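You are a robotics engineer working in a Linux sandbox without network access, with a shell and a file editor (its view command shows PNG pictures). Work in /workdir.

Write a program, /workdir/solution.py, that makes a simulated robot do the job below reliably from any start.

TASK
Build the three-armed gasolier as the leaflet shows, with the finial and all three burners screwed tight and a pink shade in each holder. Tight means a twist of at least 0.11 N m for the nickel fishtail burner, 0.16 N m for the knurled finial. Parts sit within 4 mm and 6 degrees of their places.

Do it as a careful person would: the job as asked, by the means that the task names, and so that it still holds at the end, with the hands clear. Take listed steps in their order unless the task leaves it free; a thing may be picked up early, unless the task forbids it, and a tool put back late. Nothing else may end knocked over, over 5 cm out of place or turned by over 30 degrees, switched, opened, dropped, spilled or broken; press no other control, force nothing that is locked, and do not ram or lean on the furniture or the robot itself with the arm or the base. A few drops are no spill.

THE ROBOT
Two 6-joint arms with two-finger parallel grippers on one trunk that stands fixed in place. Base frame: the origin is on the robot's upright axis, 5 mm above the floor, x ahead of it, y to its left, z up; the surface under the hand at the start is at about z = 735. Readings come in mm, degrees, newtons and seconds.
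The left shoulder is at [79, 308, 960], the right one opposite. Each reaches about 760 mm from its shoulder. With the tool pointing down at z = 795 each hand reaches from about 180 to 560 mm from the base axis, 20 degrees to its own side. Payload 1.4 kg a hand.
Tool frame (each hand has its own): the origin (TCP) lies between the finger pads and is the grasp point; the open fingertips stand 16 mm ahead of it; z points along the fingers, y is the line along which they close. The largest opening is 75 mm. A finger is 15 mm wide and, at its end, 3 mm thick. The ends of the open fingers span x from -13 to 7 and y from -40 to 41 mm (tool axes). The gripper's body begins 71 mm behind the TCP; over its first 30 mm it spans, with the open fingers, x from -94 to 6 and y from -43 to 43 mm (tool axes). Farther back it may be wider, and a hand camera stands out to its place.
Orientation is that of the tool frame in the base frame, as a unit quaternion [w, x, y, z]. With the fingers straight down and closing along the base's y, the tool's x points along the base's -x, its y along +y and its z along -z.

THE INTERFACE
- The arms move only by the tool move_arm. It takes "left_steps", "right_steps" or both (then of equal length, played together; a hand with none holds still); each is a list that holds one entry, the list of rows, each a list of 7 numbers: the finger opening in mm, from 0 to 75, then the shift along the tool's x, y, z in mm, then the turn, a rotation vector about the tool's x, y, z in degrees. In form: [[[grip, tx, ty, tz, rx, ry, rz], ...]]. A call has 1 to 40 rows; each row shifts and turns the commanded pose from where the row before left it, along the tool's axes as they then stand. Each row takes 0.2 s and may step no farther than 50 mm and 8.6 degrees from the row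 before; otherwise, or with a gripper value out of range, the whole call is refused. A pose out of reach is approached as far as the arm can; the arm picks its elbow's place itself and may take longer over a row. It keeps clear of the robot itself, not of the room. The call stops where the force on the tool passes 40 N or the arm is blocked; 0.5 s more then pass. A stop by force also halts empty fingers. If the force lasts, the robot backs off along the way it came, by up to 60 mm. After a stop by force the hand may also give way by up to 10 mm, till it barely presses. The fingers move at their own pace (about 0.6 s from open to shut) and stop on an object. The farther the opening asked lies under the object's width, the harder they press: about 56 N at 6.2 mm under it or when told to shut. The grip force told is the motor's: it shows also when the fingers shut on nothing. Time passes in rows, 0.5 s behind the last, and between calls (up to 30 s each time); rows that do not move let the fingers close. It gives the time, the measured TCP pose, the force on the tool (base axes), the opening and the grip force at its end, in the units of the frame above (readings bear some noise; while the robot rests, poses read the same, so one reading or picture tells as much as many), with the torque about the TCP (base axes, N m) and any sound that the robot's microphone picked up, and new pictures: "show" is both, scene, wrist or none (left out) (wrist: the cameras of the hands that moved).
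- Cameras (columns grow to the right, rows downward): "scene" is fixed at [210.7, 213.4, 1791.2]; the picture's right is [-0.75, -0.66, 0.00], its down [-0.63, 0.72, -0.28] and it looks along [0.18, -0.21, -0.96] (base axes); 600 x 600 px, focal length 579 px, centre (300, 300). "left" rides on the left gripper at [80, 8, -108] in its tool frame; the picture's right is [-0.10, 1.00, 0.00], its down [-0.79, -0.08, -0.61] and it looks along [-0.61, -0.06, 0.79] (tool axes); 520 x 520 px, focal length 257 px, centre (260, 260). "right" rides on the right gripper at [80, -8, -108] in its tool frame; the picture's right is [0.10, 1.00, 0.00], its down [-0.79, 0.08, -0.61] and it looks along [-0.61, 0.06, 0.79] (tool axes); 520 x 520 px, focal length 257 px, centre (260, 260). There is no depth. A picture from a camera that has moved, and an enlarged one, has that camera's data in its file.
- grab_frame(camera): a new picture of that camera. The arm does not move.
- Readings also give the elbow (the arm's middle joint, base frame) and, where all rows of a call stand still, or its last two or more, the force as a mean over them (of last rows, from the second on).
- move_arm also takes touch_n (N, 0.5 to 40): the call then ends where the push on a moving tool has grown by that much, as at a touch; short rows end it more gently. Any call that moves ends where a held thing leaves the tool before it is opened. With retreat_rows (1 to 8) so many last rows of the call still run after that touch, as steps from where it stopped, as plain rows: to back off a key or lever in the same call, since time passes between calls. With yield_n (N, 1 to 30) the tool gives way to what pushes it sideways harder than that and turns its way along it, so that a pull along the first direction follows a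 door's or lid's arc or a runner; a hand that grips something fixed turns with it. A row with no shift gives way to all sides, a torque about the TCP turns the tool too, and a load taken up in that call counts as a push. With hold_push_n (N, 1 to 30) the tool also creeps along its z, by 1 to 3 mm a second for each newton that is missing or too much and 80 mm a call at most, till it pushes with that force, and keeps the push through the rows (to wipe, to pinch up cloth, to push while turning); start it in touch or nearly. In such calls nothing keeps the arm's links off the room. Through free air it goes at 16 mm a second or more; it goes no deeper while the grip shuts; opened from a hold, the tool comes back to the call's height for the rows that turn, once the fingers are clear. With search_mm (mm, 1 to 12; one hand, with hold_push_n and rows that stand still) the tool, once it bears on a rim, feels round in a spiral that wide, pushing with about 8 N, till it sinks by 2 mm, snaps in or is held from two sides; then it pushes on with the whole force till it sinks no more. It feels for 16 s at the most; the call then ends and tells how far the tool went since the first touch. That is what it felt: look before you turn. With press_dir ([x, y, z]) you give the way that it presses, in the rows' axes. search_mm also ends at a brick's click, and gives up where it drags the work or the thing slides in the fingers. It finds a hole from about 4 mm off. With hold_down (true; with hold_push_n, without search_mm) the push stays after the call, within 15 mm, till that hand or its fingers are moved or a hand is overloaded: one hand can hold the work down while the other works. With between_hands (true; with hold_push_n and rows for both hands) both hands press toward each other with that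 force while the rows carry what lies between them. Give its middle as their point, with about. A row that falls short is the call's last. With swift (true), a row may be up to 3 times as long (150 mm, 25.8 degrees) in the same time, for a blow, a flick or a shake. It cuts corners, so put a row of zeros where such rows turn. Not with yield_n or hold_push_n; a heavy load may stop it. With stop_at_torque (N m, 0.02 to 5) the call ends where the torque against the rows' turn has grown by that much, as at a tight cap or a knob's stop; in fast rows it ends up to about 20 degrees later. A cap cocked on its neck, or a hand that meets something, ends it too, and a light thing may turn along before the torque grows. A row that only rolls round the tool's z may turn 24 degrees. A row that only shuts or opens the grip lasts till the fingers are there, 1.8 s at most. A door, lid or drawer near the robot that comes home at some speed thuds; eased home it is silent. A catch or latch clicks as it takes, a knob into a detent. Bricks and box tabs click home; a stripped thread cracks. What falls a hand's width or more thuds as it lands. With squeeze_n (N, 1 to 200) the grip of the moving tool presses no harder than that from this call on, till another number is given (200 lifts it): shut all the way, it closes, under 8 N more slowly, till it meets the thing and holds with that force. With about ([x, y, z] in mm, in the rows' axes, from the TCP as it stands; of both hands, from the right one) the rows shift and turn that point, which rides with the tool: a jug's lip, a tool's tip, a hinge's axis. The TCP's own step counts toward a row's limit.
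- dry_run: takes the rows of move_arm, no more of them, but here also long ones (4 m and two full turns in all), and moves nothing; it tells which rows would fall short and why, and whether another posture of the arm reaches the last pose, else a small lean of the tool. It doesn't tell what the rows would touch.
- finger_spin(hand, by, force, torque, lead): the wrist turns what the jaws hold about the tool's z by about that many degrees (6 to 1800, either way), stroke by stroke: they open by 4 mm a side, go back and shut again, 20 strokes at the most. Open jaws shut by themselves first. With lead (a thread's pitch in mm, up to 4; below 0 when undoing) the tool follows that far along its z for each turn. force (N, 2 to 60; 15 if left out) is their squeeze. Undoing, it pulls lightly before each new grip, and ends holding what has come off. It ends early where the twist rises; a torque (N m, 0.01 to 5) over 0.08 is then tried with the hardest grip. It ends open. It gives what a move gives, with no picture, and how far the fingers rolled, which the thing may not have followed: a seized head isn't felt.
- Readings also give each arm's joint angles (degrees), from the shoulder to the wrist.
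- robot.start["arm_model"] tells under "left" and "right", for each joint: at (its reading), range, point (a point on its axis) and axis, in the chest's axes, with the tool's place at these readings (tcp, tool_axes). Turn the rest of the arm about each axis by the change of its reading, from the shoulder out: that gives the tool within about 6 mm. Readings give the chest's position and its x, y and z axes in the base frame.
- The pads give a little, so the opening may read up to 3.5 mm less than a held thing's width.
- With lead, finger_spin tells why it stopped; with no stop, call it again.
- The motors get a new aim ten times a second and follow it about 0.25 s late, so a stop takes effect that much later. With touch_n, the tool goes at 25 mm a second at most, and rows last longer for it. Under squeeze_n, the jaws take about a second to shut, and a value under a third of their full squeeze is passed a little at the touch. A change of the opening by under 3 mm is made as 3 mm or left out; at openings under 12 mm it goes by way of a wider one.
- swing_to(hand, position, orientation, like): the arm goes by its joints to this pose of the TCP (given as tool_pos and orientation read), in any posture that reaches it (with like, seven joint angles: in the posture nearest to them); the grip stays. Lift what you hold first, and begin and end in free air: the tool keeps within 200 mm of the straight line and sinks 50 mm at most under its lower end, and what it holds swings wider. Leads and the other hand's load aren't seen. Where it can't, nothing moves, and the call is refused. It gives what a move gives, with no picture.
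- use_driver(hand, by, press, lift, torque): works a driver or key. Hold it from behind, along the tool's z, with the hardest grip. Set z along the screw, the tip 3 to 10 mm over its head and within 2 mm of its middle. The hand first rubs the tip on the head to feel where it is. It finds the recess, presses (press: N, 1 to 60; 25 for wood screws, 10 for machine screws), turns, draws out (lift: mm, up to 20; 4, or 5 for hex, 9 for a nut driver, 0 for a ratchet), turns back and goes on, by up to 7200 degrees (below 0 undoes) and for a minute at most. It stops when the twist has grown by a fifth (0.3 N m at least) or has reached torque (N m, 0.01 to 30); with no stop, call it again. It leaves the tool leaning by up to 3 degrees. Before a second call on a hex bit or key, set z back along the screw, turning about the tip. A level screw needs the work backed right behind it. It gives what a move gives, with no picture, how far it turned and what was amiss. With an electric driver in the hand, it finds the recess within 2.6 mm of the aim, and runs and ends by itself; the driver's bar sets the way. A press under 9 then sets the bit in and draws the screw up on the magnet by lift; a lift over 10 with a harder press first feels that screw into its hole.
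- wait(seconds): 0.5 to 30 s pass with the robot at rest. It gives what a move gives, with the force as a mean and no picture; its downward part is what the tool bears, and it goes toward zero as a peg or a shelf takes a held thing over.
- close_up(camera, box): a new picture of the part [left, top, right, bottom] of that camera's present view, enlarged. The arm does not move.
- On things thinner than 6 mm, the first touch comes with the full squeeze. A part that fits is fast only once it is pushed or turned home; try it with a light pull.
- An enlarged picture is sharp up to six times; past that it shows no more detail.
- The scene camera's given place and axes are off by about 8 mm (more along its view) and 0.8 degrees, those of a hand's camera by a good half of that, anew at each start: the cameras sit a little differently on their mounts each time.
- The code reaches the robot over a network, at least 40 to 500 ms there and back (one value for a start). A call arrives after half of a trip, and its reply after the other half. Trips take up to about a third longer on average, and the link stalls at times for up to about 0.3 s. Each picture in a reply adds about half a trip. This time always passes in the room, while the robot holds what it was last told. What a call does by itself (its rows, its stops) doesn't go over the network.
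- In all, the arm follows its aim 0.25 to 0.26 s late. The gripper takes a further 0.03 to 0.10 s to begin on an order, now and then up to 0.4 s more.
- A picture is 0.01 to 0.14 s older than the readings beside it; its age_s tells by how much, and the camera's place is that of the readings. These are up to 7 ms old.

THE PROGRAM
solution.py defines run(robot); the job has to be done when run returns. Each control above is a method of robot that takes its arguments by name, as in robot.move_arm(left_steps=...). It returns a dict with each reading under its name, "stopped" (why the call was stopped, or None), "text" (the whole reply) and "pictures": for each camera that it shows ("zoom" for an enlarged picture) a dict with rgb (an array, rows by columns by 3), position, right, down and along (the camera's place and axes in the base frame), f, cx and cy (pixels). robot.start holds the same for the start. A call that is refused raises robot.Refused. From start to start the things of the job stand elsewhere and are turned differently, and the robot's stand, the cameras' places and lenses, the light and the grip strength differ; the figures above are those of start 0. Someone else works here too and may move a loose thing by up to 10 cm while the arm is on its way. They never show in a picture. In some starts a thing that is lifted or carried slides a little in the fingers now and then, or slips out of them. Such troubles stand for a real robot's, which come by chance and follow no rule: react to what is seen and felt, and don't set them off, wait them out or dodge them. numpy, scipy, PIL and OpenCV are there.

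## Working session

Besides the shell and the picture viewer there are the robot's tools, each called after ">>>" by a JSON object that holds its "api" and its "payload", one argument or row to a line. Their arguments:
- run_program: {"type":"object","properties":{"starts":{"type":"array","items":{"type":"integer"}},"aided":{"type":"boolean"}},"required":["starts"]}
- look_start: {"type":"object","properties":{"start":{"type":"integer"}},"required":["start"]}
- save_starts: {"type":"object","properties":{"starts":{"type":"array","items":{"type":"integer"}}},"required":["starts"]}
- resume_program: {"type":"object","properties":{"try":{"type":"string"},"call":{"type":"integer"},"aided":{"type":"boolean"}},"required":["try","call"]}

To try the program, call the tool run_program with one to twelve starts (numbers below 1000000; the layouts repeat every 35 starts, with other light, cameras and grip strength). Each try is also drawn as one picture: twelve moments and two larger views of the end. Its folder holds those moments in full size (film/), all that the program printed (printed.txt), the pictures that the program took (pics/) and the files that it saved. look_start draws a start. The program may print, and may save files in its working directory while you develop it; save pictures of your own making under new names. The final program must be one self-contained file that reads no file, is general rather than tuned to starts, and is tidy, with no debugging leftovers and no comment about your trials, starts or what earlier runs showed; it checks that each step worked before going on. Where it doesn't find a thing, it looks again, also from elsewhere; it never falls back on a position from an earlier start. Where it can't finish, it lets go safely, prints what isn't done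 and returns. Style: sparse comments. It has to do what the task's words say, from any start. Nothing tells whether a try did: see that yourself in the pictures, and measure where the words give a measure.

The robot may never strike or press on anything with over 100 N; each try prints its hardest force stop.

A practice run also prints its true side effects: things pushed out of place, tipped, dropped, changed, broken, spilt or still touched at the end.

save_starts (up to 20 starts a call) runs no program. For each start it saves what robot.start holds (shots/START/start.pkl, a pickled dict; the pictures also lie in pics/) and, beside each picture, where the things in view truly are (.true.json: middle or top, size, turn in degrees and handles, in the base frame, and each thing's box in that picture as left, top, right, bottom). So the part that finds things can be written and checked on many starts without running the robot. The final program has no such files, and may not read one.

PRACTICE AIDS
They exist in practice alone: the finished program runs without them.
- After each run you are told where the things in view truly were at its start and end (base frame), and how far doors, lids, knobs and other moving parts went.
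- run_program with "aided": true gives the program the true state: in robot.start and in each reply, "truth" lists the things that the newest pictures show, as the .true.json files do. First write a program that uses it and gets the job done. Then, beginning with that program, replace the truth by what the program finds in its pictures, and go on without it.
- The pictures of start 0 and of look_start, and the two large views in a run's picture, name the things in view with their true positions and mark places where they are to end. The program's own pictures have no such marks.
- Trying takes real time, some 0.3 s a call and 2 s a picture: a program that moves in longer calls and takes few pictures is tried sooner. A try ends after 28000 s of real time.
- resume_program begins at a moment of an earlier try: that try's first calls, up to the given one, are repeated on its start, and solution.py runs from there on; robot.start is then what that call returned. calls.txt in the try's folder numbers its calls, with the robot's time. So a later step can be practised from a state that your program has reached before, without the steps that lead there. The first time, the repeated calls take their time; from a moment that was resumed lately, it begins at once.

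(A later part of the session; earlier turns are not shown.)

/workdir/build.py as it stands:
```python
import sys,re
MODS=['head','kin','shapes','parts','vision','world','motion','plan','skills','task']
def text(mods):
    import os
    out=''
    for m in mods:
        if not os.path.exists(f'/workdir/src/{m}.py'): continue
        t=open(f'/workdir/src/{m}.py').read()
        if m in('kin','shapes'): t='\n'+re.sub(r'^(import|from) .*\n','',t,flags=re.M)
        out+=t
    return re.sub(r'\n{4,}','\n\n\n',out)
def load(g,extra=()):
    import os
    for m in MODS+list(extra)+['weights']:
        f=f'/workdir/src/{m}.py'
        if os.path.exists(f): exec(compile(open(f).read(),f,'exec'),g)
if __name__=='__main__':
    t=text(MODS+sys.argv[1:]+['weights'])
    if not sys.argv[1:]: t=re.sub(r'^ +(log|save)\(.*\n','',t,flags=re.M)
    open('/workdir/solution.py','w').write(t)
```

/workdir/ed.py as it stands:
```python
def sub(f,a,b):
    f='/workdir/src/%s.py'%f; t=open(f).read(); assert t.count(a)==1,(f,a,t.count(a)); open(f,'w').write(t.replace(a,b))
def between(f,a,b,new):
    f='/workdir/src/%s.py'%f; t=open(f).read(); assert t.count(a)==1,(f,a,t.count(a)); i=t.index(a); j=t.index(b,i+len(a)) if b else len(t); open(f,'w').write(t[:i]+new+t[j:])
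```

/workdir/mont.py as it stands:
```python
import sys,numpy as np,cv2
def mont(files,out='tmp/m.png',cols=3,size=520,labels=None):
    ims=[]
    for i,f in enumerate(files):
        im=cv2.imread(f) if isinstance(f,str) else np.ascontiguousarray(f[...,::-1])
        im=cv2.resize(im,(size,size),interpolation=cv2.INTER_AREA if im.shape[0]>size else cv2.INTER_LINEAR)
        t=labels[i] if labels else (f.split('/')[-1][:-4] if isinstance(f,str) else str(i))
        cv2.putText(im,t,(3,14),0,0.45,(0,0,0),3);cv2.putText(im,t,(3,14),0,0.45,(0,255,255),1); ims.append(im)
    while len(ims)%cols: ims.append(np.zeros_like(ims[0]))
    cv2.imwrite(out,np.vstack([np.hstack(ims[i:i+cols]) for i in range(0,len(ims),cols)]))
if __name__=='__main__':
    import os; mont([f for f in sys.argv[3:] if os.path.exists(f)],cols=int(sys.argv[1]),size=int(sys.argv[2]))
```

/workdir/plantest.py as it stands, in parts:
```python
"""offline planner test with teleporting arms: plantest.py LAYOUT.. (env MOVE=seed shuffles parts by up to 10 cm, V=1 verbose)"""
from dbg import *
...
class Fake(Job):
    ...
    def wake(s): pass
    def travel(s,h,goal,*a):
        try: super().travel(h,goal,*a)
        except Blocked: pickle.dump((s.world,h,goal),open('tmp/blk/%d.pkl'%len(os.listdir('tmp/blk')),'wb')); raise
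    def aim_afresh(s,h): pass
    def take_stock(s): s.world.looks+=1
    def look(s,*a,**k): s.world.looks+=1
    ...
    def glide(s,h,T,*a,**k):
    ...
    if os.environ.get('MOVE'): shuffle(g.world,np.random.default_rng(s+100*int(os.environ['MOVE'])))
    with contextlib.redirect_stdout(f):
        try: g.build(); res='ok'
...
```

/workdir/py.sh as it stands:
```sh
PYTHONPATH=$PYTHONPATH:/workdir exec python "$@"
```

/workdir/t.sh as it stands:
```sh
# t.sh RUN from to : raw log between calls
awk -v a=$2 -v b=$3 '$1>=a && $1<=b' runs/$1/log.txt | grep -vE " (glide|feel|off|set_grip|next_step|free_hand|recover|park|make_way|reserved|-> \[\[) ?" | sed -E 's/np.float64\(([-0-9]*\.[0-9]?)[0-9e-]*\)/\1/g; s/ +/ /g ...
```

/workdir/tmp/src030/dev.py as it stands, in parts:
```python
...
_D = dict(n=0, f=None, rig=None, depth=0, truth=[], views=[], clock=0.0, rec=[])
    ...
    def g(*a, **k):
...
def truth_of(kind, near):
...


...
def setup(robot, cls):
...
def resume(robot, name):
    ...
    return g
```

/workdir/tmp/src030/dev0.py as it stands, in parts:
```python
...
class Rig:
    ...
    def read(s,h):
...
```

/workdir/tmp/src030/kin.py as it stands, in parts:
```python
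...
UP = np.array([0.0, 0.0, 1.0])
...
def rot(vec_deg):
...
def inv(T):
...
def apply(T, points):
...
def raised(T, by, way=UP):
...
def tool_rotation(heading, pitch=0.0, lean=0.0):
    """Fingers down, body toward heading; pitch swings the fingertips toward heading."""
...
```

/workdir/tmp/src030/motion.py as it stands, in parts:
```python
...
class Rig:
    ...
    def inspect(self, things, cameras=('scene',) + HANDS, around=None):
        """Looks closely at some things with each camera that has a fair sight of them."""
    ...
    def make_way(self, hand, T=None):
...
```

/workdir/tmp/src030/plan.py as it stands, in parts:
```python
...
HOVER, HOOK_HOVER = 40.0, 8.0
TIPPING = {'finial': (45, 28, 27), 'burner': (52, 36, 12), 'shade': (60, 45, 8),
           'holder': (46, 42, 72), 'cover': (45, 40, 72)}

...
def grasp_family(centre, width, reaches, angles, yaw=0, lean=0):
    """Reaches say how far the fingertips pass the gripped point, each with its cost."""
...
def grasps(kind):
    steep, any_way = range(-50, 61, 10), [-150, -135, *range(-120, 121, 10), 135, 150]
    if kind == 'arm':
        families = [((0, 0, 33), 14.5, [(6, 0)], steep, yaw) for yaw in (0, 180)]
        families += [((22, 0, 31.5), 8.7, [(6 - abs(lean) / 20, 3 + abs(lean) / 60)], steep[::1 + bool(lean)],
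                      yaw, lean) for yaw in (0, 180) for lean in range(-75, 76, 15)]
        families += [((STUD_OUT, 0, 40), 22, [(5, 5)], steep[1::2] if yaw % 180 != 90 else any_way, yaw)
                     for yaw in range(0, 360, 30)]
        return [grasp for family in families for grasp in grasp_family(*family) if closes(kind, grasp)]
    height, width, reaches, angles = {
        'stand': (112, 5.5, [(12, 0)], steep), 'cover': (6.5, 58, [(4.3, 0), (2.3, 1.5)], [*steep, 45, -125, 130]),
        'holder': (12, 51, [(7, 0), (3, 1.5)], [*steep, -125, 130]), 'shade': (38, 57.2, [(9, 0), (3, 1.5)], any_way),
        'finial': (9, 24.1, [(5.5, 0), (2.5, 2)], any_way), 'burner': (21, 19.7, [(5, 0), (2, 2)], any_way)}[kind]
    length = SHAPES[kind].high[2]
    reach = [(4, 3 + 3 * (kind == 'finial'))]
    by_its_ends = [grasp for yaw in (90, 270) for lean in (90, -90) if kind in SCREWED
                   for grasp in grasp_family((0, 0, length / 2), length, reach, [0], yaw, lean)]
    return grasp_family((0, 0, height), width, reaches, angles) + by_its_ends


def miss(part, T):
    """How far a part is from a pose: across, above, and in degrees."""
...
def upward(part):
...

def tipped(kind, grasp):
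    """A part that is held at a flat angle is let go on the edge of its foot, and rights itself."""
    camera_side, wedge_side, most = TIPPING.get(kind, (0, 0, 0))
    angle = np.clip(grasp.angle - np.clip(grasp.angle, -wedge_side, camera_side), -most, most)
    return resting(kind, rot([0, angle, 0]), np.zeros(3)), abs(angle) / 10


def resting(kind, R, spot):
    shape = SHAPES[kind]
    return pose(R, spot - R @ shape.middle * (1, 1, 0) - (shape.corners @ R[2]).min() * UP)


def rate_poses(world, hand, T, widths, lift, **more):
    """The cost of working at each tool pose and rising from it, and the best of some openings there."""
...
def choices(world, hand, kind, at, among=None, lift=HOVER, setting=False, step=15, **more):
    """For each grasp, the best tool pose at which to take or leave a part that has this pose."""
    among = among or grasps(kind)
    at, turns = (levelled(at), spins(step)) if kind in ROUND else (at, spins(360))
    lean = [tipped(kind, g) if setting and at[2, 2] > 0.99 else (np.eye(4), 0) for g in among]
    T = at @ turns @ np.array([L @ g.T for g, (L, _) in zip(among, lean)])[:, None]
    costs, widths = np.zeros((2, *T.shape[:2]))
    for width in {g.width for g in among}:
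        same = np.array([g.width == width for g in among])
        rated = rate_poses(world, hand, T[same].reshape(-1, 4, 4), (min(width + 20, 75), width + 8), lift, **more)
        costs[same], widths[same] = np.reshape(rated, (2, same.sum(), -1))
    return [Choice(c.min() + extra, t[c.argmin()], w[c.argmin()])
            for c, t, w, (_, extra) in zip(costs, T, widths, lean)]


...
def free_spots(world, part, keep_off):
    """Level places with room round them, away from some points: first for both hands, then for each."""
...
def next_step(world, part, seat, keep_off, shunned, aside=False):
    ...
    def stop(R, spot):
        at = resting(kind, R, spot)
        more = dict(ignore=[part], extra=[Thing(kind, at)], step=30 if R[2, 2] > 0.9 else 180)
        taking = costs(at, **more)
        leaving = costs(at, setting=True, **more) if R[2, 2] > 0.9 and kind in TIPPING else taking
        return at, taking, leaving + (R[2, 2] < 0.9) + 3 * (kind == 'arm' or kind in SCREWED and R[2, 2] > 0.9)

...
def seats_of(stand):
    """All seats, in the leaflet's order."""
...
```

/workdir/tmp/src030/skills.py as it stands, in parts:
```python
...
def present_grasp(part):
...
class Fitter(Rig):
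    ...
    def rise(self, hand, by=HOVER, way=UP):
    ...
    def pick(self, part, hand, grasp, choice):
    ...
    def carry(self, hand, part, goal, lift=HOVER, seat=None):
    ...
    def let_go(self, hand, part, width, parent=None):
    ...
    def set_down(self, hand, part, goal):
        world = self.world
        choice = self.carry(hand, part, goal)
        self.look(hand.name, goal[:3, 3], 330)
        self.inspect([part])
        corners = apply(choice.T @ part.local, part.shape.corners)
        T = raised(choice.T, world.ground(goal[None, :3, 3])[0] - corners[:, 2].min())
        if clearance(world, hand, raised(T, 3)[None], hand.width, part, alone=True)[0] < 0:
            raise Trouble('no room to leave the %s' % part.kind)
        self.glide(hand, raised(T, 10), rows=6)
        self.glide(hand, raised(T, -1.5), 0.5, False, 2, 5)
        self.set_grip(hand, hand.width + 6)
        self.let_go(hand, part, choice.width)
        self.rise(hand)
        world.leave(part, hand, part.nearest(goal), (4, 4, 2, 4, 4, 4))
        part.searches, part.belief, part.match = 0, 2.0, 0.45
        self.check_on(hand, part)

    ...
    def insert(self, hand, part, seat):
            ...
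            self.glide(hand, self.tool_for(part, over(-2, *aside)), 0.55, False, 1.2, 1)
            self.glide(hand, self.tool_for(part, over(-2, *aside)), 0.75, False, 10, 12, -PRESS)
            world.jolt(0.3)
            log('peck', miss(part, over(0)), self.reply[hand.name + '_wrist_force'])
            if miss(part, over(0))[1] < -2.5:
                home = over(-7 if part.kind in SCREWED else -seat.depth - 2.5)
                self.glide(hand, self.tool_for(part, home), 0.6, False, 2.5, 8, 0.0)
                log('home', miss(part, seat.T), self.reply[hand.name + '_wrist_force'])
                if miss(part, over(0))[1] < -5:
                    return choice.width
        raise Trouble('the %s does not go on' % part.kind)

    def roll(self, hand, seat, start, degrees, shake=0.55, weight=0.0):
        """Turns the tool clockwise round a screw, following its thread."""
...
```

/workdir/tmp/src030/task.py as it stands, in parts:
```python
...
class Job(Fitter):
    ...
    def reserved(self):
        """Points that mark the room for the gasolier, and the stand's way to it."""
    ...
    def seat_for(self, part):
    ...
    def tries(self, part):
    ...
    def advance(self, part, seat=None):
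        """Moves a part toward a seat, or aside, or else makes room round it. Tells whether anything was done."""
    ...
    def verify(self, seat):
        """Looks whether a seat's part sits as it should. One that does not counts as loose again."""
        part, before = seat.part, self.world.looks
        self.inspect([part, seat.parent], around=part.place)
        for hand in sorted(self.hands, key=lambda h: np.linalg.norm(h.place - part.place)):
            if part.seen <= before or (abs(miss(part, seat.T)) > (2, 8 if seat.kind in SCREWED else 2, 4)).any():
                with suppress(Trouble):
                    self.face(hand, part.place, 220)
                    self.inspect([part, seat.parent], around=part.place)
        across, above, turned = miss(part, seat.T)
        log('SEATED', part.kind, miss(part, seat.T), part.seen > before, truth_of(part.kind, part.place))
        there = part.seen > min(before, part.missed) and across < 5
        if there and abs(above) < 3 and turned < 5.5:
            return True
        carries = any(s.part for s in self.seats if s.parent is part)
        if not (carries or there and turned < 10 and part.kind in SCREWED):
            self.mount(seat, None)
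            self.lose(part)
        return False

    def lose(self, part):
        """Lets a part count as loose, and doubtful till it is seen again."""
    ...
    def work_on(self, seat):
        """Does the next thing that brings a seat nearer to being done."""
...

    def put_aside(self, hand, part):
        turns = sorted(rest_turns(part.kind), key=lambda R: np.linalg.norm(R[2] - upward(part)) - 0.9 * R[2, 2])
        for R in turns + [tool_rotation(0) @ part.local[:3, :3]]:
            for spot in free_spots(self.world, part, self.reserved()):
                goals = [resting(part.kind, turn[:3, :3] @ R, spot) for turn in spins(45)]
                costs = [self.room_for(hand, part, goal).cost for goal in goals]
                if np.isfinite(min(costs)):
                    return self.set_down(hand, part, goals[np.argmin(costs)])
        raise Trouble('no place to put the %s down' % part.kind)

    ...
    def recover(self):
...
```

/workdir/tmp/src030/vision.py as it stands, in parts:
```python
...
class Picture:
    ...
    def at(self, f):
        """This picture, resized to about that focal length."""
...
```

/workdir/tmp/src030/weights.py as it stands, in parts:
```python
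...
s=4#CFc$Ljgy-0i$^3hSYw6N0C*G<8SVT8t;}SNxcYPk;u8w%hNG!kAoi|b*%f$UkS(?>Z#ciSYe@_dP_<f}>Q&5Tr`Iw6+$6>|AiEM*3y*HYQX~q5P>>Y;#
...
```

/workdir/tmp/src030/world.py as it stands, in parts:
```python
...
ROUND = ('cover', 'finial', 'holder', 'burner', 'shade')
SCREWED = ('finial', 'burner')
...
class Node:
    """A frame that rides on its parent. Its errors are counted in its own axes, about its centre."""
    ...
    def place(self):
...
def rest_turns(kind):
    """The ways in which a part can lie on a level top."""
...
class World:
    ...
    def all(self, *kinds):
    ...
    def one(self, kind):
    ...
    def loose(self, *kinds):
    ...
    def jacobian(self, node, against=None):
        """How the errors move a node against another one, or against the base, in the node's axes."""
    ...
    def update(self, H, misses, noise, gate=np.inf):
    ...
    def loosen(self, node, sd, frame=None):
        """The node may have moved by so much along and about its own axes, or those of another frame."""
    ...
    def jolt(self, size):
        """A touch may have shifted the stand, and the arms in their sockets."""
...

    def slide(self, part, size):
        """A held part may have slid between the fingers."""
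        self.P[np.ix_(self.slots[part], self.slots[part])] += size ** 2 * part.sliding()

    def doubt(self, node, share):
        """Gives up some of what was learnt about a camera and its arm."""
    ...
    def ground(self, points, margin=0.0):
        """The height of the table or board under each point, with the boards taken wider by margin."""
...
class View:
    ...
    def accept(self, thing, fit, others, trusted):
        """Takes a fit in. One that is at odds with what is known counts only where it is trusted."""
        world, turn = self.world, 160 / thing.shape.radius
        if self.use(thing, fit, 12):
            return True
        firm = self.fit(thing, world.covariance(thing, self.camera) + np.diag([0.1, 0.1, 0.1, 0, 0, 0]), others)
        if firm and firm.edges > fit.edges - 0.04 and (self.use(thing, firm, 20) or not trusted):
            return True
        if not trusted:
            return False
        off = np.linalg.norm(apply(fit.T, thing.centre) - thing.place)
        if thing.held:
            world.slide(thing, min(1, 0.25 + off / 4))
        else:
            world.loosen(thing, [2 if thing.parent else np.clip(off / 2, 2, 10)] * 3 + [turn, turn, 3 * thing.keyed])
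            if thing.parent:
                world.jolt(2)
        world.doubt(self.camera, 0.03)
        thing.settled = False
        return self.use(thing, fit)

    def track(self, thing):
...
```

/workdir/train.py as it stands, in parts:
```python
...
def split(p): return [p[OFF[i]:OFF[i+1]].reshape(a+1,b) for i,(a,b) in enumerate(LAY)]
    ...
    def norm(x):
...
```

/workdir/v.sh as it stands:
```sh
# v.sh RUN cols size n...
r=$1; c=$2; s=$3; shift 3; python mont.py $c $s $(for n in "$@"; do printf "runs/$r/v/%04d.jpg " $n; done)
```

```bash
cd /workdir && cat > tmp/e.py <<'E'
from ed import *
sub('plan',"""TIPPING = {'finial': (45, 28, 27), 'burner': (52, 36, 12), 'shade': (60, 45, 8),
           'holder': (46, 42, 72), 'cover': (45, 40, 72)}""","""TIPPING = {'finial': (45, 28, 27, 0), 'burner': (52, 36, 12, 0), 'shade': (60, 45, 8, 0),
           'holder': (46, 42, 73, 33), 'cover': (45, 40, 66, 41)}
FROM_BELOW = -132""")
sub('plan',"""[(4.3, 0), (2.3, 1.5)], [*steep, 45, -125, 130]),
        'holder': (12, 51, [(7, 0), (3, 1.5)], [*steep, -125, 130]), 'shade'""","""[(4.3, 0), (2.3, 1.5)], [*steep, 45]),
        'holder': (12, 51, [(7, 0), (3, 1.5)], steep), 'shade'""")
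sub('plan',"""    return grasp_family((0, 0, height), width, reaches, angles) + by_its_ends
""","""    from_below = grasp_family((0, 0, 4.5), width, [(4, 0)], [FROM_BELOW] * (kind in ('holder', 'cover')))
    return grasp_family((0, 0, height), width, reaches, angles) + by_its_ends + from_below
""")
between('plan','def tipped(kind, grasp):','def resting(','''def tipped(kind, grasp):
    """A part that is held at a flat angle is let go on or just over the edge of its foot, and rights itself."""
    camera_side, wedge_side, most, drop = TIPPING[kind]
    angle = np.clip(grasp.angle - np.clip(grasp.angle, -wedge_side, camera_side), -most, most)
    return resting(kind, rot([0, angle, 0]), drop * (angle == -most) * UP), abs(angle) / 10


''')
sub('plan',"""    lean = [tipped(kind, g) if setting and at[2, 2] > 0.99 else (np.eye(4), 0) for g in among]""","""    lean = [tipped(kind, g) if setting and kind in ROUND and at[2, 2] > 0.99 else (np.eye(4), 0) for g in among]""")
sub('plan',"R[2, 2] > 0.9 and kind in TIPPING else taking","R[2, 2] > 0.9 and kind in ROUND else taking")
sub('skills',"""        choice = self.carry(hand, part, goal)
        self.look(hand.name, goal[:3, 3], 330)
        self.inspect([part])
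        corners = apply(choice.T @ part.local, part.shape.corners)
        T = raised(choice.T, world.ground(goal[None, :3, 3])[0] - corners[:, 2].min())
""","""        choice = self.carry(hand, part, goal)
        lowest = lambda T: apply(T, part.shape.corners)[:, 2].min()
        drop = lowest(choice.T @ part.local) - lowest(goal)
        self.look(hand.name, goal[:3, 3], 330)
        self.inspect([part])
        T = raised(choice.T, world.ground(goal[None, :3, 3])[0] + drop - lowest(choice.T @ part.local))
""")
sub('skills',"""                if miss(part, over(0))[1] < -5:
""","""                if miss(part, over(0))[1] < (-5 if part.kind in SCREWED else -9):
""")
sub('world','''    def slide(self, part, size):''','''    def lodge(self, arm, socket):
        """An arm that is home can turn a little in its socket, but not shift."""
        H = self.jacobian(Node(np.eye(4), arm), arm.parent)[:3]
        arm.settled = self.update(H, apply(inv(arm.T) @ socket, 0.8 * UP), 0.3 ** 2 * np.eye(3))

    def slide(self, part, size):''')
sub('world',"""        else:
            world.loosen(thing, [2 if thing.parent else np.clip(off / 2, 2, 10)] * 3 + [turn, turn, 3 * thing.keyed])
            if thing.parent:
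                world.jolt(2)
        world.doubt(self.camera, 0.03)
        thing.settled = False
""","""        elif thing.parent and thing.settled:
            world.loosen(thing, (0, 0, 0, 0.5, 1, 3), thing.T)
        else:
            world.loosen(thing, [2 if thing.parent else np.clip(off / 2, 2, 10)] * 3 + [turn, turn, 3 * thing.keyed])
            thing.settled = False
        if thing.parent and not thing.held:
            world.jolt(2)
        world.doubt(self.camera, 0.03)
""")
sub('task',"""        if there and abs(above) < 3 and turned < 5.5:
            return True
""","""        if there and abs(above) < 3 and turned < 5.5:
            if part.kind == 'arm':
                self.world.lodge(part, seat.T)
            return True
""")
between('task',"    def put_aside(self, hand, part):","                goals = [resting(",'''    def put_aside(self, hand, part):
        turns = sorted(rest_turns(part.kind), key=lambda R: np.linalg.norm(R[2] - upward(part)) - 1.1 * R[2, 2])
        spots = np.roll(free_spots(self.world, part, self.reserved()), -max(self.tries(part) - 1, 0), 0)
        self.shunned.append((None, part, None))
        for R in turns + [tool_rotation(0) @ part.local[:3, :3]]:
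            for spot in spots:
''')
E
sh py.sh tmp/e.py; cat src/e13.py src/full.py; sed -n '/def resume/,/^def [a-z]/p' src/dev.py; cat ed.py; grep -n "settled" src/*.py | grep -v weights | cut -c1-150
```

```text
def run(robot):
    g = resume(robot, '025_start156/s574.pkl'); call = g.call
    def call2(control, **k):
        if control == 'move_arm':
            print('DRY', robot.dry_run(**{a: b for a, b in k.items() if a.endswith('steps')})['text'][:700])
        r = call(control, **k); print([l for l in g.reply['text'].split('\n') if not l.startswith(('right_', 'left_', 'chest'))], g.reply['left_joint angles'], step_to(np.zeros(3), inv(g.hands[0].aim) @ g.reading(g.hands[0])))
        if _D['n'] > 575: raise KeyError
        return r
    g.call = call2; play = g.play
    def play2(h, joints, *a, **k): print(np.array(joints)[::3].round()); return play(h, joints, *a, **k)
    g.play = play2
    with suppress(KeyError): g.work_on(next(s for s in g.seats if not s.done))


_run = run
def run(robot):
    try: _run(setup(robot, Job))
    except Exception: log(traceback.format_exc()); print('EXC', traceback.format_exc()[-400:])
    log('cpu', time.process_time())
def resume(robot, name):
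    robot = setup(robot, Job)
    class U(pickle.Unpickler):
        def find_class(s, m, n): return globals()[n] if m.startswith('<') else super().find_class(m, n)
    g, _D['n'] = U(open('/workdir/runs/' + name, 'rb')).load(); g.robot = robot
    return g
def sub(f,a,b):
    f='/workdir/src/%s.py'%f; t=open(f).read(); assert t.count(a)==1,(f,a,t.count(a)); open(f,'w').write(t.replace(a,b))
def between(f,a,b,new):
    f='/workdir/src/%s.py'%f; t=open(f).read(); assert t.count(a)==1,(f,a,t.count(a)); i=t.index(a); j=t.index(b,i+len(a)) if b else len(t); open(f,'w').write(t[:i]+new+t[j:])
src/world.py:66:        self.searches, self.settled = 0, False
src/world.py:255:        arm.settled = self.update(H, apply(inv(arm.T) @ socket, 0.8 * UP), 0.3 ** 2 * np.eye(3))
src/world.py:273:        thing.parent, thing.local, thing.settled = parent, local, False
src/world.py:284:        thing.local, thing.parent, thing.settled = inv(parent.T) @ thing.T if parent else thing.T, parent, False
src/world.py:386:            thing.settled = self.rest_on(thing, height, 0.4)
src/world.py:634:        elif thing.parent and thing.settled:
src/world.py:638:            thing.settled = False
src/world.py:778:            elif thing.seen == world.looks and not thing.settled and thing.searches > 1:
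```

```bash
cd /workdir && python - <<'E'
t=open('plantest.py').read()
t=t.replace("""    with contextlib.redirect_stdout(f):""","""    for t in g.world.loose(*os.environ['FLIP'].split(',')) if os.environ.get('FLIP') else ():
        X=apply(t.T,t.shape.corners)
        if t.T[2,2]>.99: t.local=resting(t.kind,rot([0,180,0]),np.r_[t.place[:2],g.world.ground(X).max()])
    with contextlib.redirect_stdout(f):""")
open('plantest.py','w').write(t)
E
(V=1 FLIP=holder,cover python plantest.py 0 2 5 6 9 > tmp/p1.txt 2>&1 &  V=1 FLIP=holder,cover,shade python plantest.py 10 11 12 32 > tmp/p2.txt 2>&1; wait); cat tmp/p1.txt tmp/p2.txt | cut -c1-700
```

```text
0 ok n26 t46  s*L0> a*R10> h*~L-132>(19) b*~R80> b*~R-60> STAND163 aL10 aL20 aR0(9) c~L-132>(20) cL0 f~L-50@0/240 h~R-132>(18) hR0 hL0 h~R-132>(18) hL20 hR0 b~R-90> b~R-40@0/230 b~L-100> b~R70@0/230 bR0@0/240 sR-10 sL0 s~R120> s~R40 1x no clear way for the left hand.
2 ok n19 t16  b*~L90> STAND53 aL0(9) aL20 aL10>(16) aL0 cL0 f~L70@0/230 h~L-132>(19) hL0 h~R-132>(17) hL20 h~R-132>(17) hL0 b~L60@0/230 b~L-50(11)@0/240 bL-10@0/230 s~L-50 sL0 sR30
5 ok n20 t20  a*L10> c*~L-132>(18) STAND137 aL-10 aL-10(9) aL10 cL0 f~L90> f~L60@0/230 h~L-132>(17) hL0 h~L-132>(17) hL0 h~L-132>(17) hL0 b~R70(11)@0/240 bL30@0/240 b~R60(10)@0/240 s~L-50 sL30 sR30
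6 ok n21 t20  s*L0> s*~R110> STAND46 aL-10 aL20 aL50 c~L-132>(33) c~R-132>(20) cL20 f~L70(12)@0/230 h~L-132>(18) hL10 h~L-132>(18) hL10 h~R-132>(18) hL10 b~R60@0/230 bL0@0/240 b~R60@0/240 sL10 s~L-40 sR30
9 ok n21 t69  c*L-10> c*L10> STAND64 aL10(9) aL20 aL40(10) cL10 f~L-40@0/230 h~R-132>(18) hL0 h~L-132>(18) hL0 h~L-132>(18) hL10 b~L-90> bL0@10/220 b~L60@0/240 b~R70@0/230 sL-20 s~R100> s~L-40 sR40
[0, 0] [0, 0] [0, 0] 10 ok n22 t33  a*~L-30>(18) h*~L-132>(19) STAND167 aL10 aL10 aL50 cL0 f~L70@0/240 h~L-132>(19) hL-10 hL-10 h~R-132>(18) hL-10 b~R-50> bL0@10/150 bR40@0/240 b~R-40@0/230 s~R135> s~R50 s~L135> s~R50 s~R100> s~R50
11 ok n25 t54  b*~R90> h*~R-132>(18) h*~R-132>(21) STAND140 aL0 aL10 aL0 c~L-132>(18) cL-10 f~L100> f~L60@0/230 hL20 hL20 h~L-132>(18) hR0 b~R120> bL30@0/230 b~R70@0/240 s*~R-120> b~R0>(17) b~R60@0/240 s~L-50 s~R-120> s~L-40 s~R90> s~R40
12 ok n24 t149  h*~L-132>(19) b*~R90> c*L10> STAND71 aL10 aL0(9) aL40(10) cL10 f~L-50@0/240 h*R0> hL0 h~R-132>(18) hL0 h~R-132>(18) hL10 b~R-80>(15) b~L70@10/220 bL30@0/240 b~R60@10/220 s~R135>(19) s~L-30 s~L135> s~R40 s~R90> s~L-40
32 ok n22 t32  c*~R-132>(18) b*~R-50> aL0 aL10 aL10 cL0 f~L-100> f~L70@0/240 hL-20 h~R-132>(19) hL10 h~R-132>(18) hL0 bL0@10/220 bR-20@0/230 b~R-110> b~R60@0/230 s~R135> s~L50 s~R-120> s~L-30 s~R-60
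[7] [0] [1, 0] [0, 0] [0, 0] [0, 0] [0, 0] [0, 0] [0, 0] 
```

```bash
cd /workdir && cat > src/e14.py <<'E'

def run(robot):
    g = Job(setup(robot, Job)); W = g.world
    g.wake()
    for h in g.hands: g.aim_afresh(h)
    g.take_stock(); g.seats = seats_of(W.one('stand')); g.site = W.one('stand').T; g.ready = True
    for kind in ('holder', 'cover', 'holder', 'cover'):
        try:
            G = grasp_family((0, 0, 12 if kind == 'holder' else 6.5), 51 if kind == 'holder' else 58, [(3, 0)], [46])[0]
            opts = [(choices(W, h, kind, p.T, [G])[0], h, p) for p in W.loose(kind) for h in g.hands]
            c, h, p = min(opts, key=lambda o: o[0].cost)
            if p.T[2, 2] > 0:
                if np.isinf(c.cost): print('no pick', kind); continue
                g.pick(p, h, G, c)
                goals = [raised(resting(kind, rot([0, 0, a]) @ rot([0, -116, 0]), s), 56) for s in free_spots(W, p, g.reserved()) for a in range(0, 360, 30)]
                T = np.array(goals) @ inv(present_grasp(p).T); cs = rate_poses(W, h, T, [70], 30, ignore=[p])[0]
                if np.isinf(cs.min()): print('no drop'); g.put_aside(h, p); continue
                g.make_way(h, T[cs.argmin()]); g.travel(h, raised(T[cs.argmin()], 30)); g.glide(h, T[cs.argmin()]); g.let_go(h, p, 70); g.rise(h); g.lose(p); g.take_stock()
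            for _ in range(4):
                ps = [p for p in W.loose(kind) if p.T[2, 2] < 0]
                print(kind, 'upside down', len(ps), [truth_of(kind, p.place) for p in W.loose(kind)], _D['n'])
                if not ps: break
                try: g.advance(ps[0], g.seat_for(ps[0]))
                except Trouble as e: print(e); g.recover(); g.take_stock()
        except Trouble as e: print('T', e); g.recover(); g.take_stock()
E
python build.py dev e14
```

```text
(no output)
```

>>> {"api": "run_program", "payload": {
  "starts": [32,5],
  "aided": true
}}

```text
start 32: the program ran to its end; ended at 117 s after 73 calls; force stops 0; side effects: none; picture: runs/031_start32/film.png
truly, at the start (base frame, mm): gasolier stand middle [389.0, 103.0, 807.0], turned -73.0 degrees; scroll arm middle [245.0, 377.0, 775.0], turned -92.0 degrees; pierced glass holder middle [489.0, -45.0, 754.0], turned 33.0 degrees; pink tulip shade middle [564.0, -212.0, 774.0], turned 59.0 degrees; scroll arm middle [564.0, 426.0, 766.0], turned 70.0 degrees; pierced glass holder middle [236.0, 56.0, 748.0], turned 144.0 degrees; pink tulip shade middle [265.0, -397.0, 769.0], turned 176.0 degrees; scroll arm middle [374.0, 265.0, 772.0], turned 77.0 degrees; pierced glass holder middle [575.0, -303.0, 748.0], turned 70.0 degrees; pink tulip shade middle [395.0, -323.0, 784.0], turned 121.0 degrees; bronze hub cover middle [280.0, 255.0, 757.0], turned 92.0 degrees; nickel fishtail burner middle [332.0, -26.0, 750.0], turned -60.0 degrees; nickel fishtail burner middle [329.0, -190.0, 768.0], turned -90.0 degrees; nickel fishtail burner middle [272.0, -192.0, 759.0], turned -177.0 degrees; knurled finial middle [241.0, 150.0, 752.0], turned 173.0 degrees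; gasolier glass parts board middle [344.0, -190.0, 745.0], turned -90.0 degrees
truly, at the end (base frame, mm): gasolier stand middle [389.0, 103.0, 807.0], turned -73.0 degrees; scroll arm middle [245.0, 377.0, 775.0], turned -92.0 degrees; pierced glass holder middle [409.0, -97.0, 757.0], turned 175.0 degrees; pink tulip shade middle [564.0, -212.0, 774.0], turned 59.0 degrees; scroll arm middle [564.0, 426.0, 766.0], turned 70.0 degrees; pierced glass holder middle [236.0, 56.0, 748.0], turned 144.0 degrees; pink tulip shade middle [265.0, -397.0, 769.0], turned 176.0 degrees; scroll arm middle [374.0, 265.0, 772.0], turned 77.0 degrees; pierced glass holder middle [575.0, -303.0, 748.0], turned 70.0 degrees; pink tulip shade middle [395.0, -323.0, 784.0], turned 121.0 degrees; bronze hub cover middle [280.0, 255.0, 757.0], turned 92.0 degrees; nickel fishtail burner middle [332.0, -26.0, 750.0], turned -60.0 degrees; nickel fishtail burner middle [329.0, -190.0, 768.0], turned -90.0 degrees; nickel fishtail burner middle [271.0, -194.0, 759.0], turned -125.0 degrees; knurled finial middle [241.0, 150.0, 752.0], turned 173.0 degrees; gasolier glass parts board middle [344.0, -190.0, 745.0], turned -90.0 degrees
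holder upside down 0 [<236 56 748 y144 t0>, <575 -303 748 y70 t0>, <410 -96 757 y-70 t0>] 49
no pick cover
holder upside down 0 [<236 56 748 y144 t0>, <575 -303 748 y70 t0>, <409 -97 757 y175 t0>] 73
no pick cover

start 5: the program ran to its end; ended at 202 s after 121 calls; force stops 0; side effects: none; picture: runs/031_start5/film.png
truly, at the start (base frame, mm): gasolier stand middle [535.0, 193.0, 805.0], turned -84.0 degrees; scroll arm middle [439.0, 580.0, 769.0], turned -80.0 degrees; pierced glass holder middle [369.0, -8.0, 755.0], turned 97.0 degrees; pink tulip shade middle [665.0, 129.0, 767.0], turned 4.0 degrees; scroll arm middle [357.0, 205.0, 763.0], turned -65.0 degrees; pierced glass holder middle [387.0, -74.0, 755.0], turned -85.0 degrees; pink tulip shade middle [389.0, -168.0, 781.0], turned -84.0 degrees; scroll arm middle [522.0, 355.0, 769.0], turned 31.0 degrees; pierced glass holder middle [454.0, 62.0, 746.0], turned -61.0 degrees; pink tulip shade middle [493.0, -217.0, 781.0], turned -45.0 degrees; bronze hub cover middle [410.0, 394.0, 754.0], turned 171.0 degrees; nickel fishtail burner middle [329.0, -241.0, 748.0], turned 14.0 degrees; nickel fishtail burner middle [490.0, -101.0, 766.0], turned -82.0 degrees; nickel fishtail burner middle [375.0, 95.0, 747.0], turned -95.0 degrees; knurled finial middle [269.0, 399.0, 748.0], turned -55.0 degrees; gasolier arm parts board middle [458.0, 473.0, 752.0], turned -83.0 degrees
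truly, at the end (base frame, mm): gasolier stand middle [430.0, 222.0, 805.0], turned -54.0 degrees; scroll arm middle [439.0, 580.0, 769.0], turned -80.0 degrees; pierced glass holder middle [492.0, -29.0, 755.0], turned 172.0 degrees; pink tulip shade middle [665.0, 129.0, 767.0], turned 4.0 degrees; scroll arm middle [316.0, 189.0, 747.0], turned -69.0 degrees; pierced glass holder middle [383.0, -13.0, 755.0], turned -4.0 degrees; pink tulip shade middle [389.0, -168.0, 781.0], turned -84.0 degrees; scroll arm middle [522.0, 355.0, 769.0], turned 31.0 degrees; pierced glass holder middle [454.0, 62.0, 746.0], turned -61.0 degrees; pink tulip shade middle [493.0, -217.0, 781.0], turned -45.0 degrees; bronze hub cover middle [570.0, 10.0, 754.0], turned 156.0 degrees; nickel fishtail burner middle [329.0, -241.0, 748.0], turned 14.0 degrees; nickel fishtail burner middle [490.0, -101.0, 766.0], turned -82.0 degrees; nickel fishtail burner middle [375.0, 95.0, 747.0], turned -95.0 degrees; knurled finial middle [269.0, 399.0, 748.0], turned -55.0 degrees; gasolier glass parts board middle [505.0, -99.0, 743.0], turned -82.0 degrees
holder upside down 1 [<454 62 746 y-61 t0>, <492 -29 755 y172 t0>, <387 -74 755 y-85 t0>] 55
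the holder has moved
holder upside down 0 [<454 62 746 y-61 t0>, <492 -29 755 y172 t0>, <387 -74 755 y-85 t0>] 67
cover upside down 0 [<570 10 754 y156 t0>] 95
holder upside down 0 [<454 62 746 y-61 t0>, <492 -29 755 y172 t0>, <383 -13 755 y-4 t0>] 121
no pick cover
```

```bash
cd /workdir && cat > src/e15.py <<'E'

def run(robot):
    g = resume(robot, '030_start277/s882.pkl'); g.shunned = []
    seat = next(s for s in g.seats if not s.done); seat.tries = 0
    for h in g.hands: g.aim_afresh(h)
    while not seat.done and seat.tries < 5:
        seat.tries += 1
        try: g.work_on(seat)
        except Trouble as e: print(e); g.recover()
        print(_D['n'], [truth_of('holder', p.place) for p in g.world.all('holder')])
E
python build.py dev e15; sh v.sh 031_start5 4 320 36 37 38 39 40 41 42 43
```

```text
(no output)
```

>>> {"api": "resume_program", "payload": {
  "try": "030_start277",
  "call": 882,
  "aided": true
}}

```text
start 277: the program ran to its end; ended at 2005 s after 94 calls; force stops 0; side effects: none; picture: runs/032_start277/film.png
truly, at the start (base frame, mm): gasolier stand middle [389.0, 103.0, 809.0], turned -73.0 degrees; scroll arm middle [245.0, 377.0, 776.0], turned -92.0 degrees; pierced glass holder middle [489.0, -45.0, 756.0], turned 33.0 degrees; pink tulip shade middle [564.0, -212.0, 776.0], turned 59.0 degrees; scroll arm middle [564.0, 426.0, 767.0], turned 70.0 degrees; pierced glass holder middle [236.0, 56.0, 749.0], turned 144.0 degrees; pink tulip shade middle [265.0, -397.0, 770.0], turned 176.0 degrees; scroll arm middle [374.0, 265.0, 773.0], turned 77.0 degrees; pierced glass holder middle [575.0, -303.0, 749.0], turned 70.0 degrees; pink tulip shade middle [395.0, -323.0, 785.0], turned 121.0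 degrees; bronze hub cover middle [280.0, 255.0, 758.0], turned 92.0 degrees; nickel fishtail burner middle [332.0, -26.0, 751.0], turned -60.0 degrees; nickel fishtail burner middle [329.0, -190.0, 770.0], turned -90.0 degrees; nickel fishtail burner middle [272.0, -192.0, 761.0], turned -177.0 degrees; knurled finial middle [241.0, 150.0, 754.0], turned 173.0 degrees; gasolier arm parts board middle [340.0, 370.0, 755.0], turned -92.0 degrees
truly, at the end (base frame, mm): gasolier stand middle [386.0, 100.0, 809.0], turned -79.0 degrees; scroll arm middle [333.0, 147.0, 837.0], turned 130.0 degrees; pierced glass holder middle [480.0, 119.0, 858.0], turned 9.0 degrees; pink tulip shade middle [564.0, -212.0, 776.0], turned 59.0 degrees; scroll arm middle [355.0, 37.0, 836.0], turned -108.0 degrees; pierced glass holder middle [307.0, 178.0, 858.0], turned -69.0 degrees; pink tulip shade middle [265.0, -397.0, 770.0], turned 176.0 degrees; scroll arm middle [439.0, 111.0, 837.0], turned 12.0 degrees; pierced glass holder middle [343.0, -2.0, 857.0], turned -134.0 degrees; pink tulip shade middle [406.0, -348.0, 785.0], turned 124.0 degrees; bronze hub cover middle [375.0, 98.0, 857.0], turned 40.0 degrees; nickel fishtail burner middle [380.0, -256.0, 761.0], turned 3.0 degrees; nickel fishtail burner middle [318.0, 262.0, 770.0], turned 95.0 degrees; nickel fishtail burner middle [261.0, 266.0, 770.0], turned 74.0 degrees; knurled finial middle [376.0, 99.0, 881.0], turned 160.0 degrees; gasolier arm parts board middle [340.0, 370.0, 755.0], turned -92.0 degrees
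913 [<480 119 858 y9 t1>, <309 -78 756 y-152 t21>, <307 178 858 y-69 t1>]
stopped in row 6 (left hand): the held thing left the tool; the commanded pose is now the measured one
936 [<480 119 858 y9 t1>, <307 178 858 y-69 t1>, <330 -23 749 y-143 t0>]
976 [<480 119 858 y9 t1>, <307 178 858 y-69 t1>, <343 -2 857 y-134 t1>]
```

```bash
cd /workdir && sh t.sh 032_start277 882 940 150 | grep -vE "^[0-9]+  (scene|left|right) x|face|reach_for|take right|take left" | head -60; sh v.sh 032_start277 4 300 898 901 905 912 922 925 927 934
```

```text
882  aim_afresh left
883  aim_afresh right
884  -> (right g(-132,51,0.0) [ 328.6 -123.8 750.4]/0 False 18.31)
884  move holder[306 -61 749] (right g(-132,51,0.0) [ 328.6 -123.8 750.4]/0 False 18.31) holder[344 -2 849]
884  pick holder[306 -61 749] right g(-132,51,0.0) (2.03 [306 -69.2 760.3]/47 71.00 [0 0 1])
884  travel right [306 -69.2 800.3]/47 71.00
885  check_on right holder[306 -61 749]
889  -> True
898  rise right way=[0 0 1]
902  set_down right holder[305 -61 786] [ 328.6 -123.8 750.4]/0
902  carry right holder[305 -61 786] [ 328.6 -123.8 750.4]/0
902  travel right [ 322 -113.1 851.5]/59
903  -> (8.91 [ 322 -113.1 811.5]/59 71.00 [0 0 1])
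909  let_go right holder[ 329 -124 807] 71.00
910  rise right
911  check_on right holder[ 329 -124 758]
913  -> False
913  -> (left g(-10,51,0.0) [343.5 -1.4 848.7]/2 True 4.26)
913  move holder[311 -78 755] (left g(-10,51,0.0) [343.5 -1.4 848.7]/2 True 4.26) holder[344 -1 849]
913  pick holder[311 -78 755] left g(-10,51,0.0) (0.63 [310.3 -75.2 767.6]/8 71.00 [0 0 1])
913  travel right [ 349.5 -317.1 1002.3]/57 75
914  travel left [310.3 -75.2 807.6]/8 71.00
915  check_on left holder[311 -78 755]
918  -> True
927  rise left way=[0 0 1]
930  insert left holder[309 -74 788] holder[344 -1 849]
930  carry left holder[309 -74 788] [343.5 -1.4 848.7]/2 37.90 holder[344 -1 849]
930  travel left [340.4 -4.3 908.8]/13
931  STOPPED stopped in row 6 (left hand): the held thing left the tool; the commanded pose is now the measured one
931  HELD BACK [ 1.3 -8.1 20.8 -2.6 17.4 -52.2] []
931  aim_afresh left
932  TROUBLE stopped in row 6 (left hand): the held thing left the tool; the commanded pose is now the measured one
933  lose holder[308 -72 908]
934  rise left
936  -> (right g(-20,51,0.0) [343.5 -1.4 848.7]/2 True 4.93)
936  move holder[331 -23 749] (right g(-20,51,0.0) [343.5 -1.4 848.7]/2 True 4.93) holder[344 -1 849]
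936  pick holder[331 -23 749] right g(-20,51,0.0) (0.71 [332 -25 761.6]/18 71.00 [0 0 1])
936  travel left [336.6 365.4 976.8]/52 75
937  travel right [332 -25 801.6]/18 71.00
938  check_on right holder[331 -23 749]
```

View /workdir/tmp/m.png

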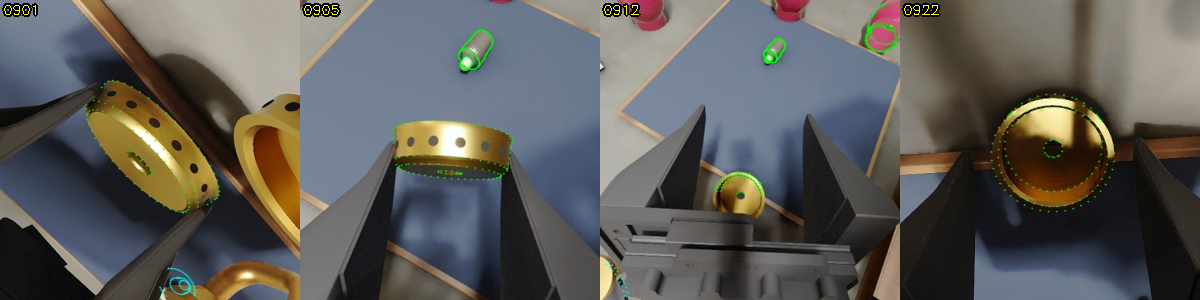

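```bash
cd /workdir && cat > tmp/e.py <<'E'
from ed import *
sub('plan',"(46, 42, 73, 33), 'cover': (45, 40, 66, 41)}","(46, 42, 73, 36), 'cover': (45, 40, 66, 44)}")
E
sh py.sh tmp/e.py; (python plantest.py $(seq 0 2 34) > tmp/p1.txt 2>&1 &  python plantest.py $(seq 1 2 33) > tmp/p2.txt 2>&1; wait); cat tmp/p1.txt tmp/p2.txt | cut -c1-150 | paste -sd'|'; python build.py dev full; rm -rf tmp/src033; cp -r src tmp/src033; df -h /workdir | tail -1
```

```text
0 ok n22 t38 |2 ok n16 t12 |4 ok n17 t14 |6 ok n16 t12 |8 ok n17 t17 |10 ok n18 t31 |12 ok n17 t16 |14 ok n20 t24 |16 ok n17 t16 |18 ok n17 t15 |20 ok n16 t14 |22 ok n17 t22 |24 ok n16 t19 |26 ok n17 t17 |28 ok n17 t13 |30 ok n16 t11 |32 ok n17 t19 |34 ok n18 t13 |1 ok n20 t23 |3 ok n18 t41 |5 ok n17 t15 |7 ok n16 t14 |9 ok n18 t17 |11 ok n22 t29 |13 ok n17 t19 |15 ok n15 t70 |17 ok n14 t8 |19 ok n18 t18 |21 ok n18 t15 |23 ok n17 t13 |25 ok n17 t25 |27 ok n16 t12 |29 ok n16 t15 |31 ok n19 t22 |33 ok n15 t10 
/dev/vda        252G   23G   59G  28% /
```

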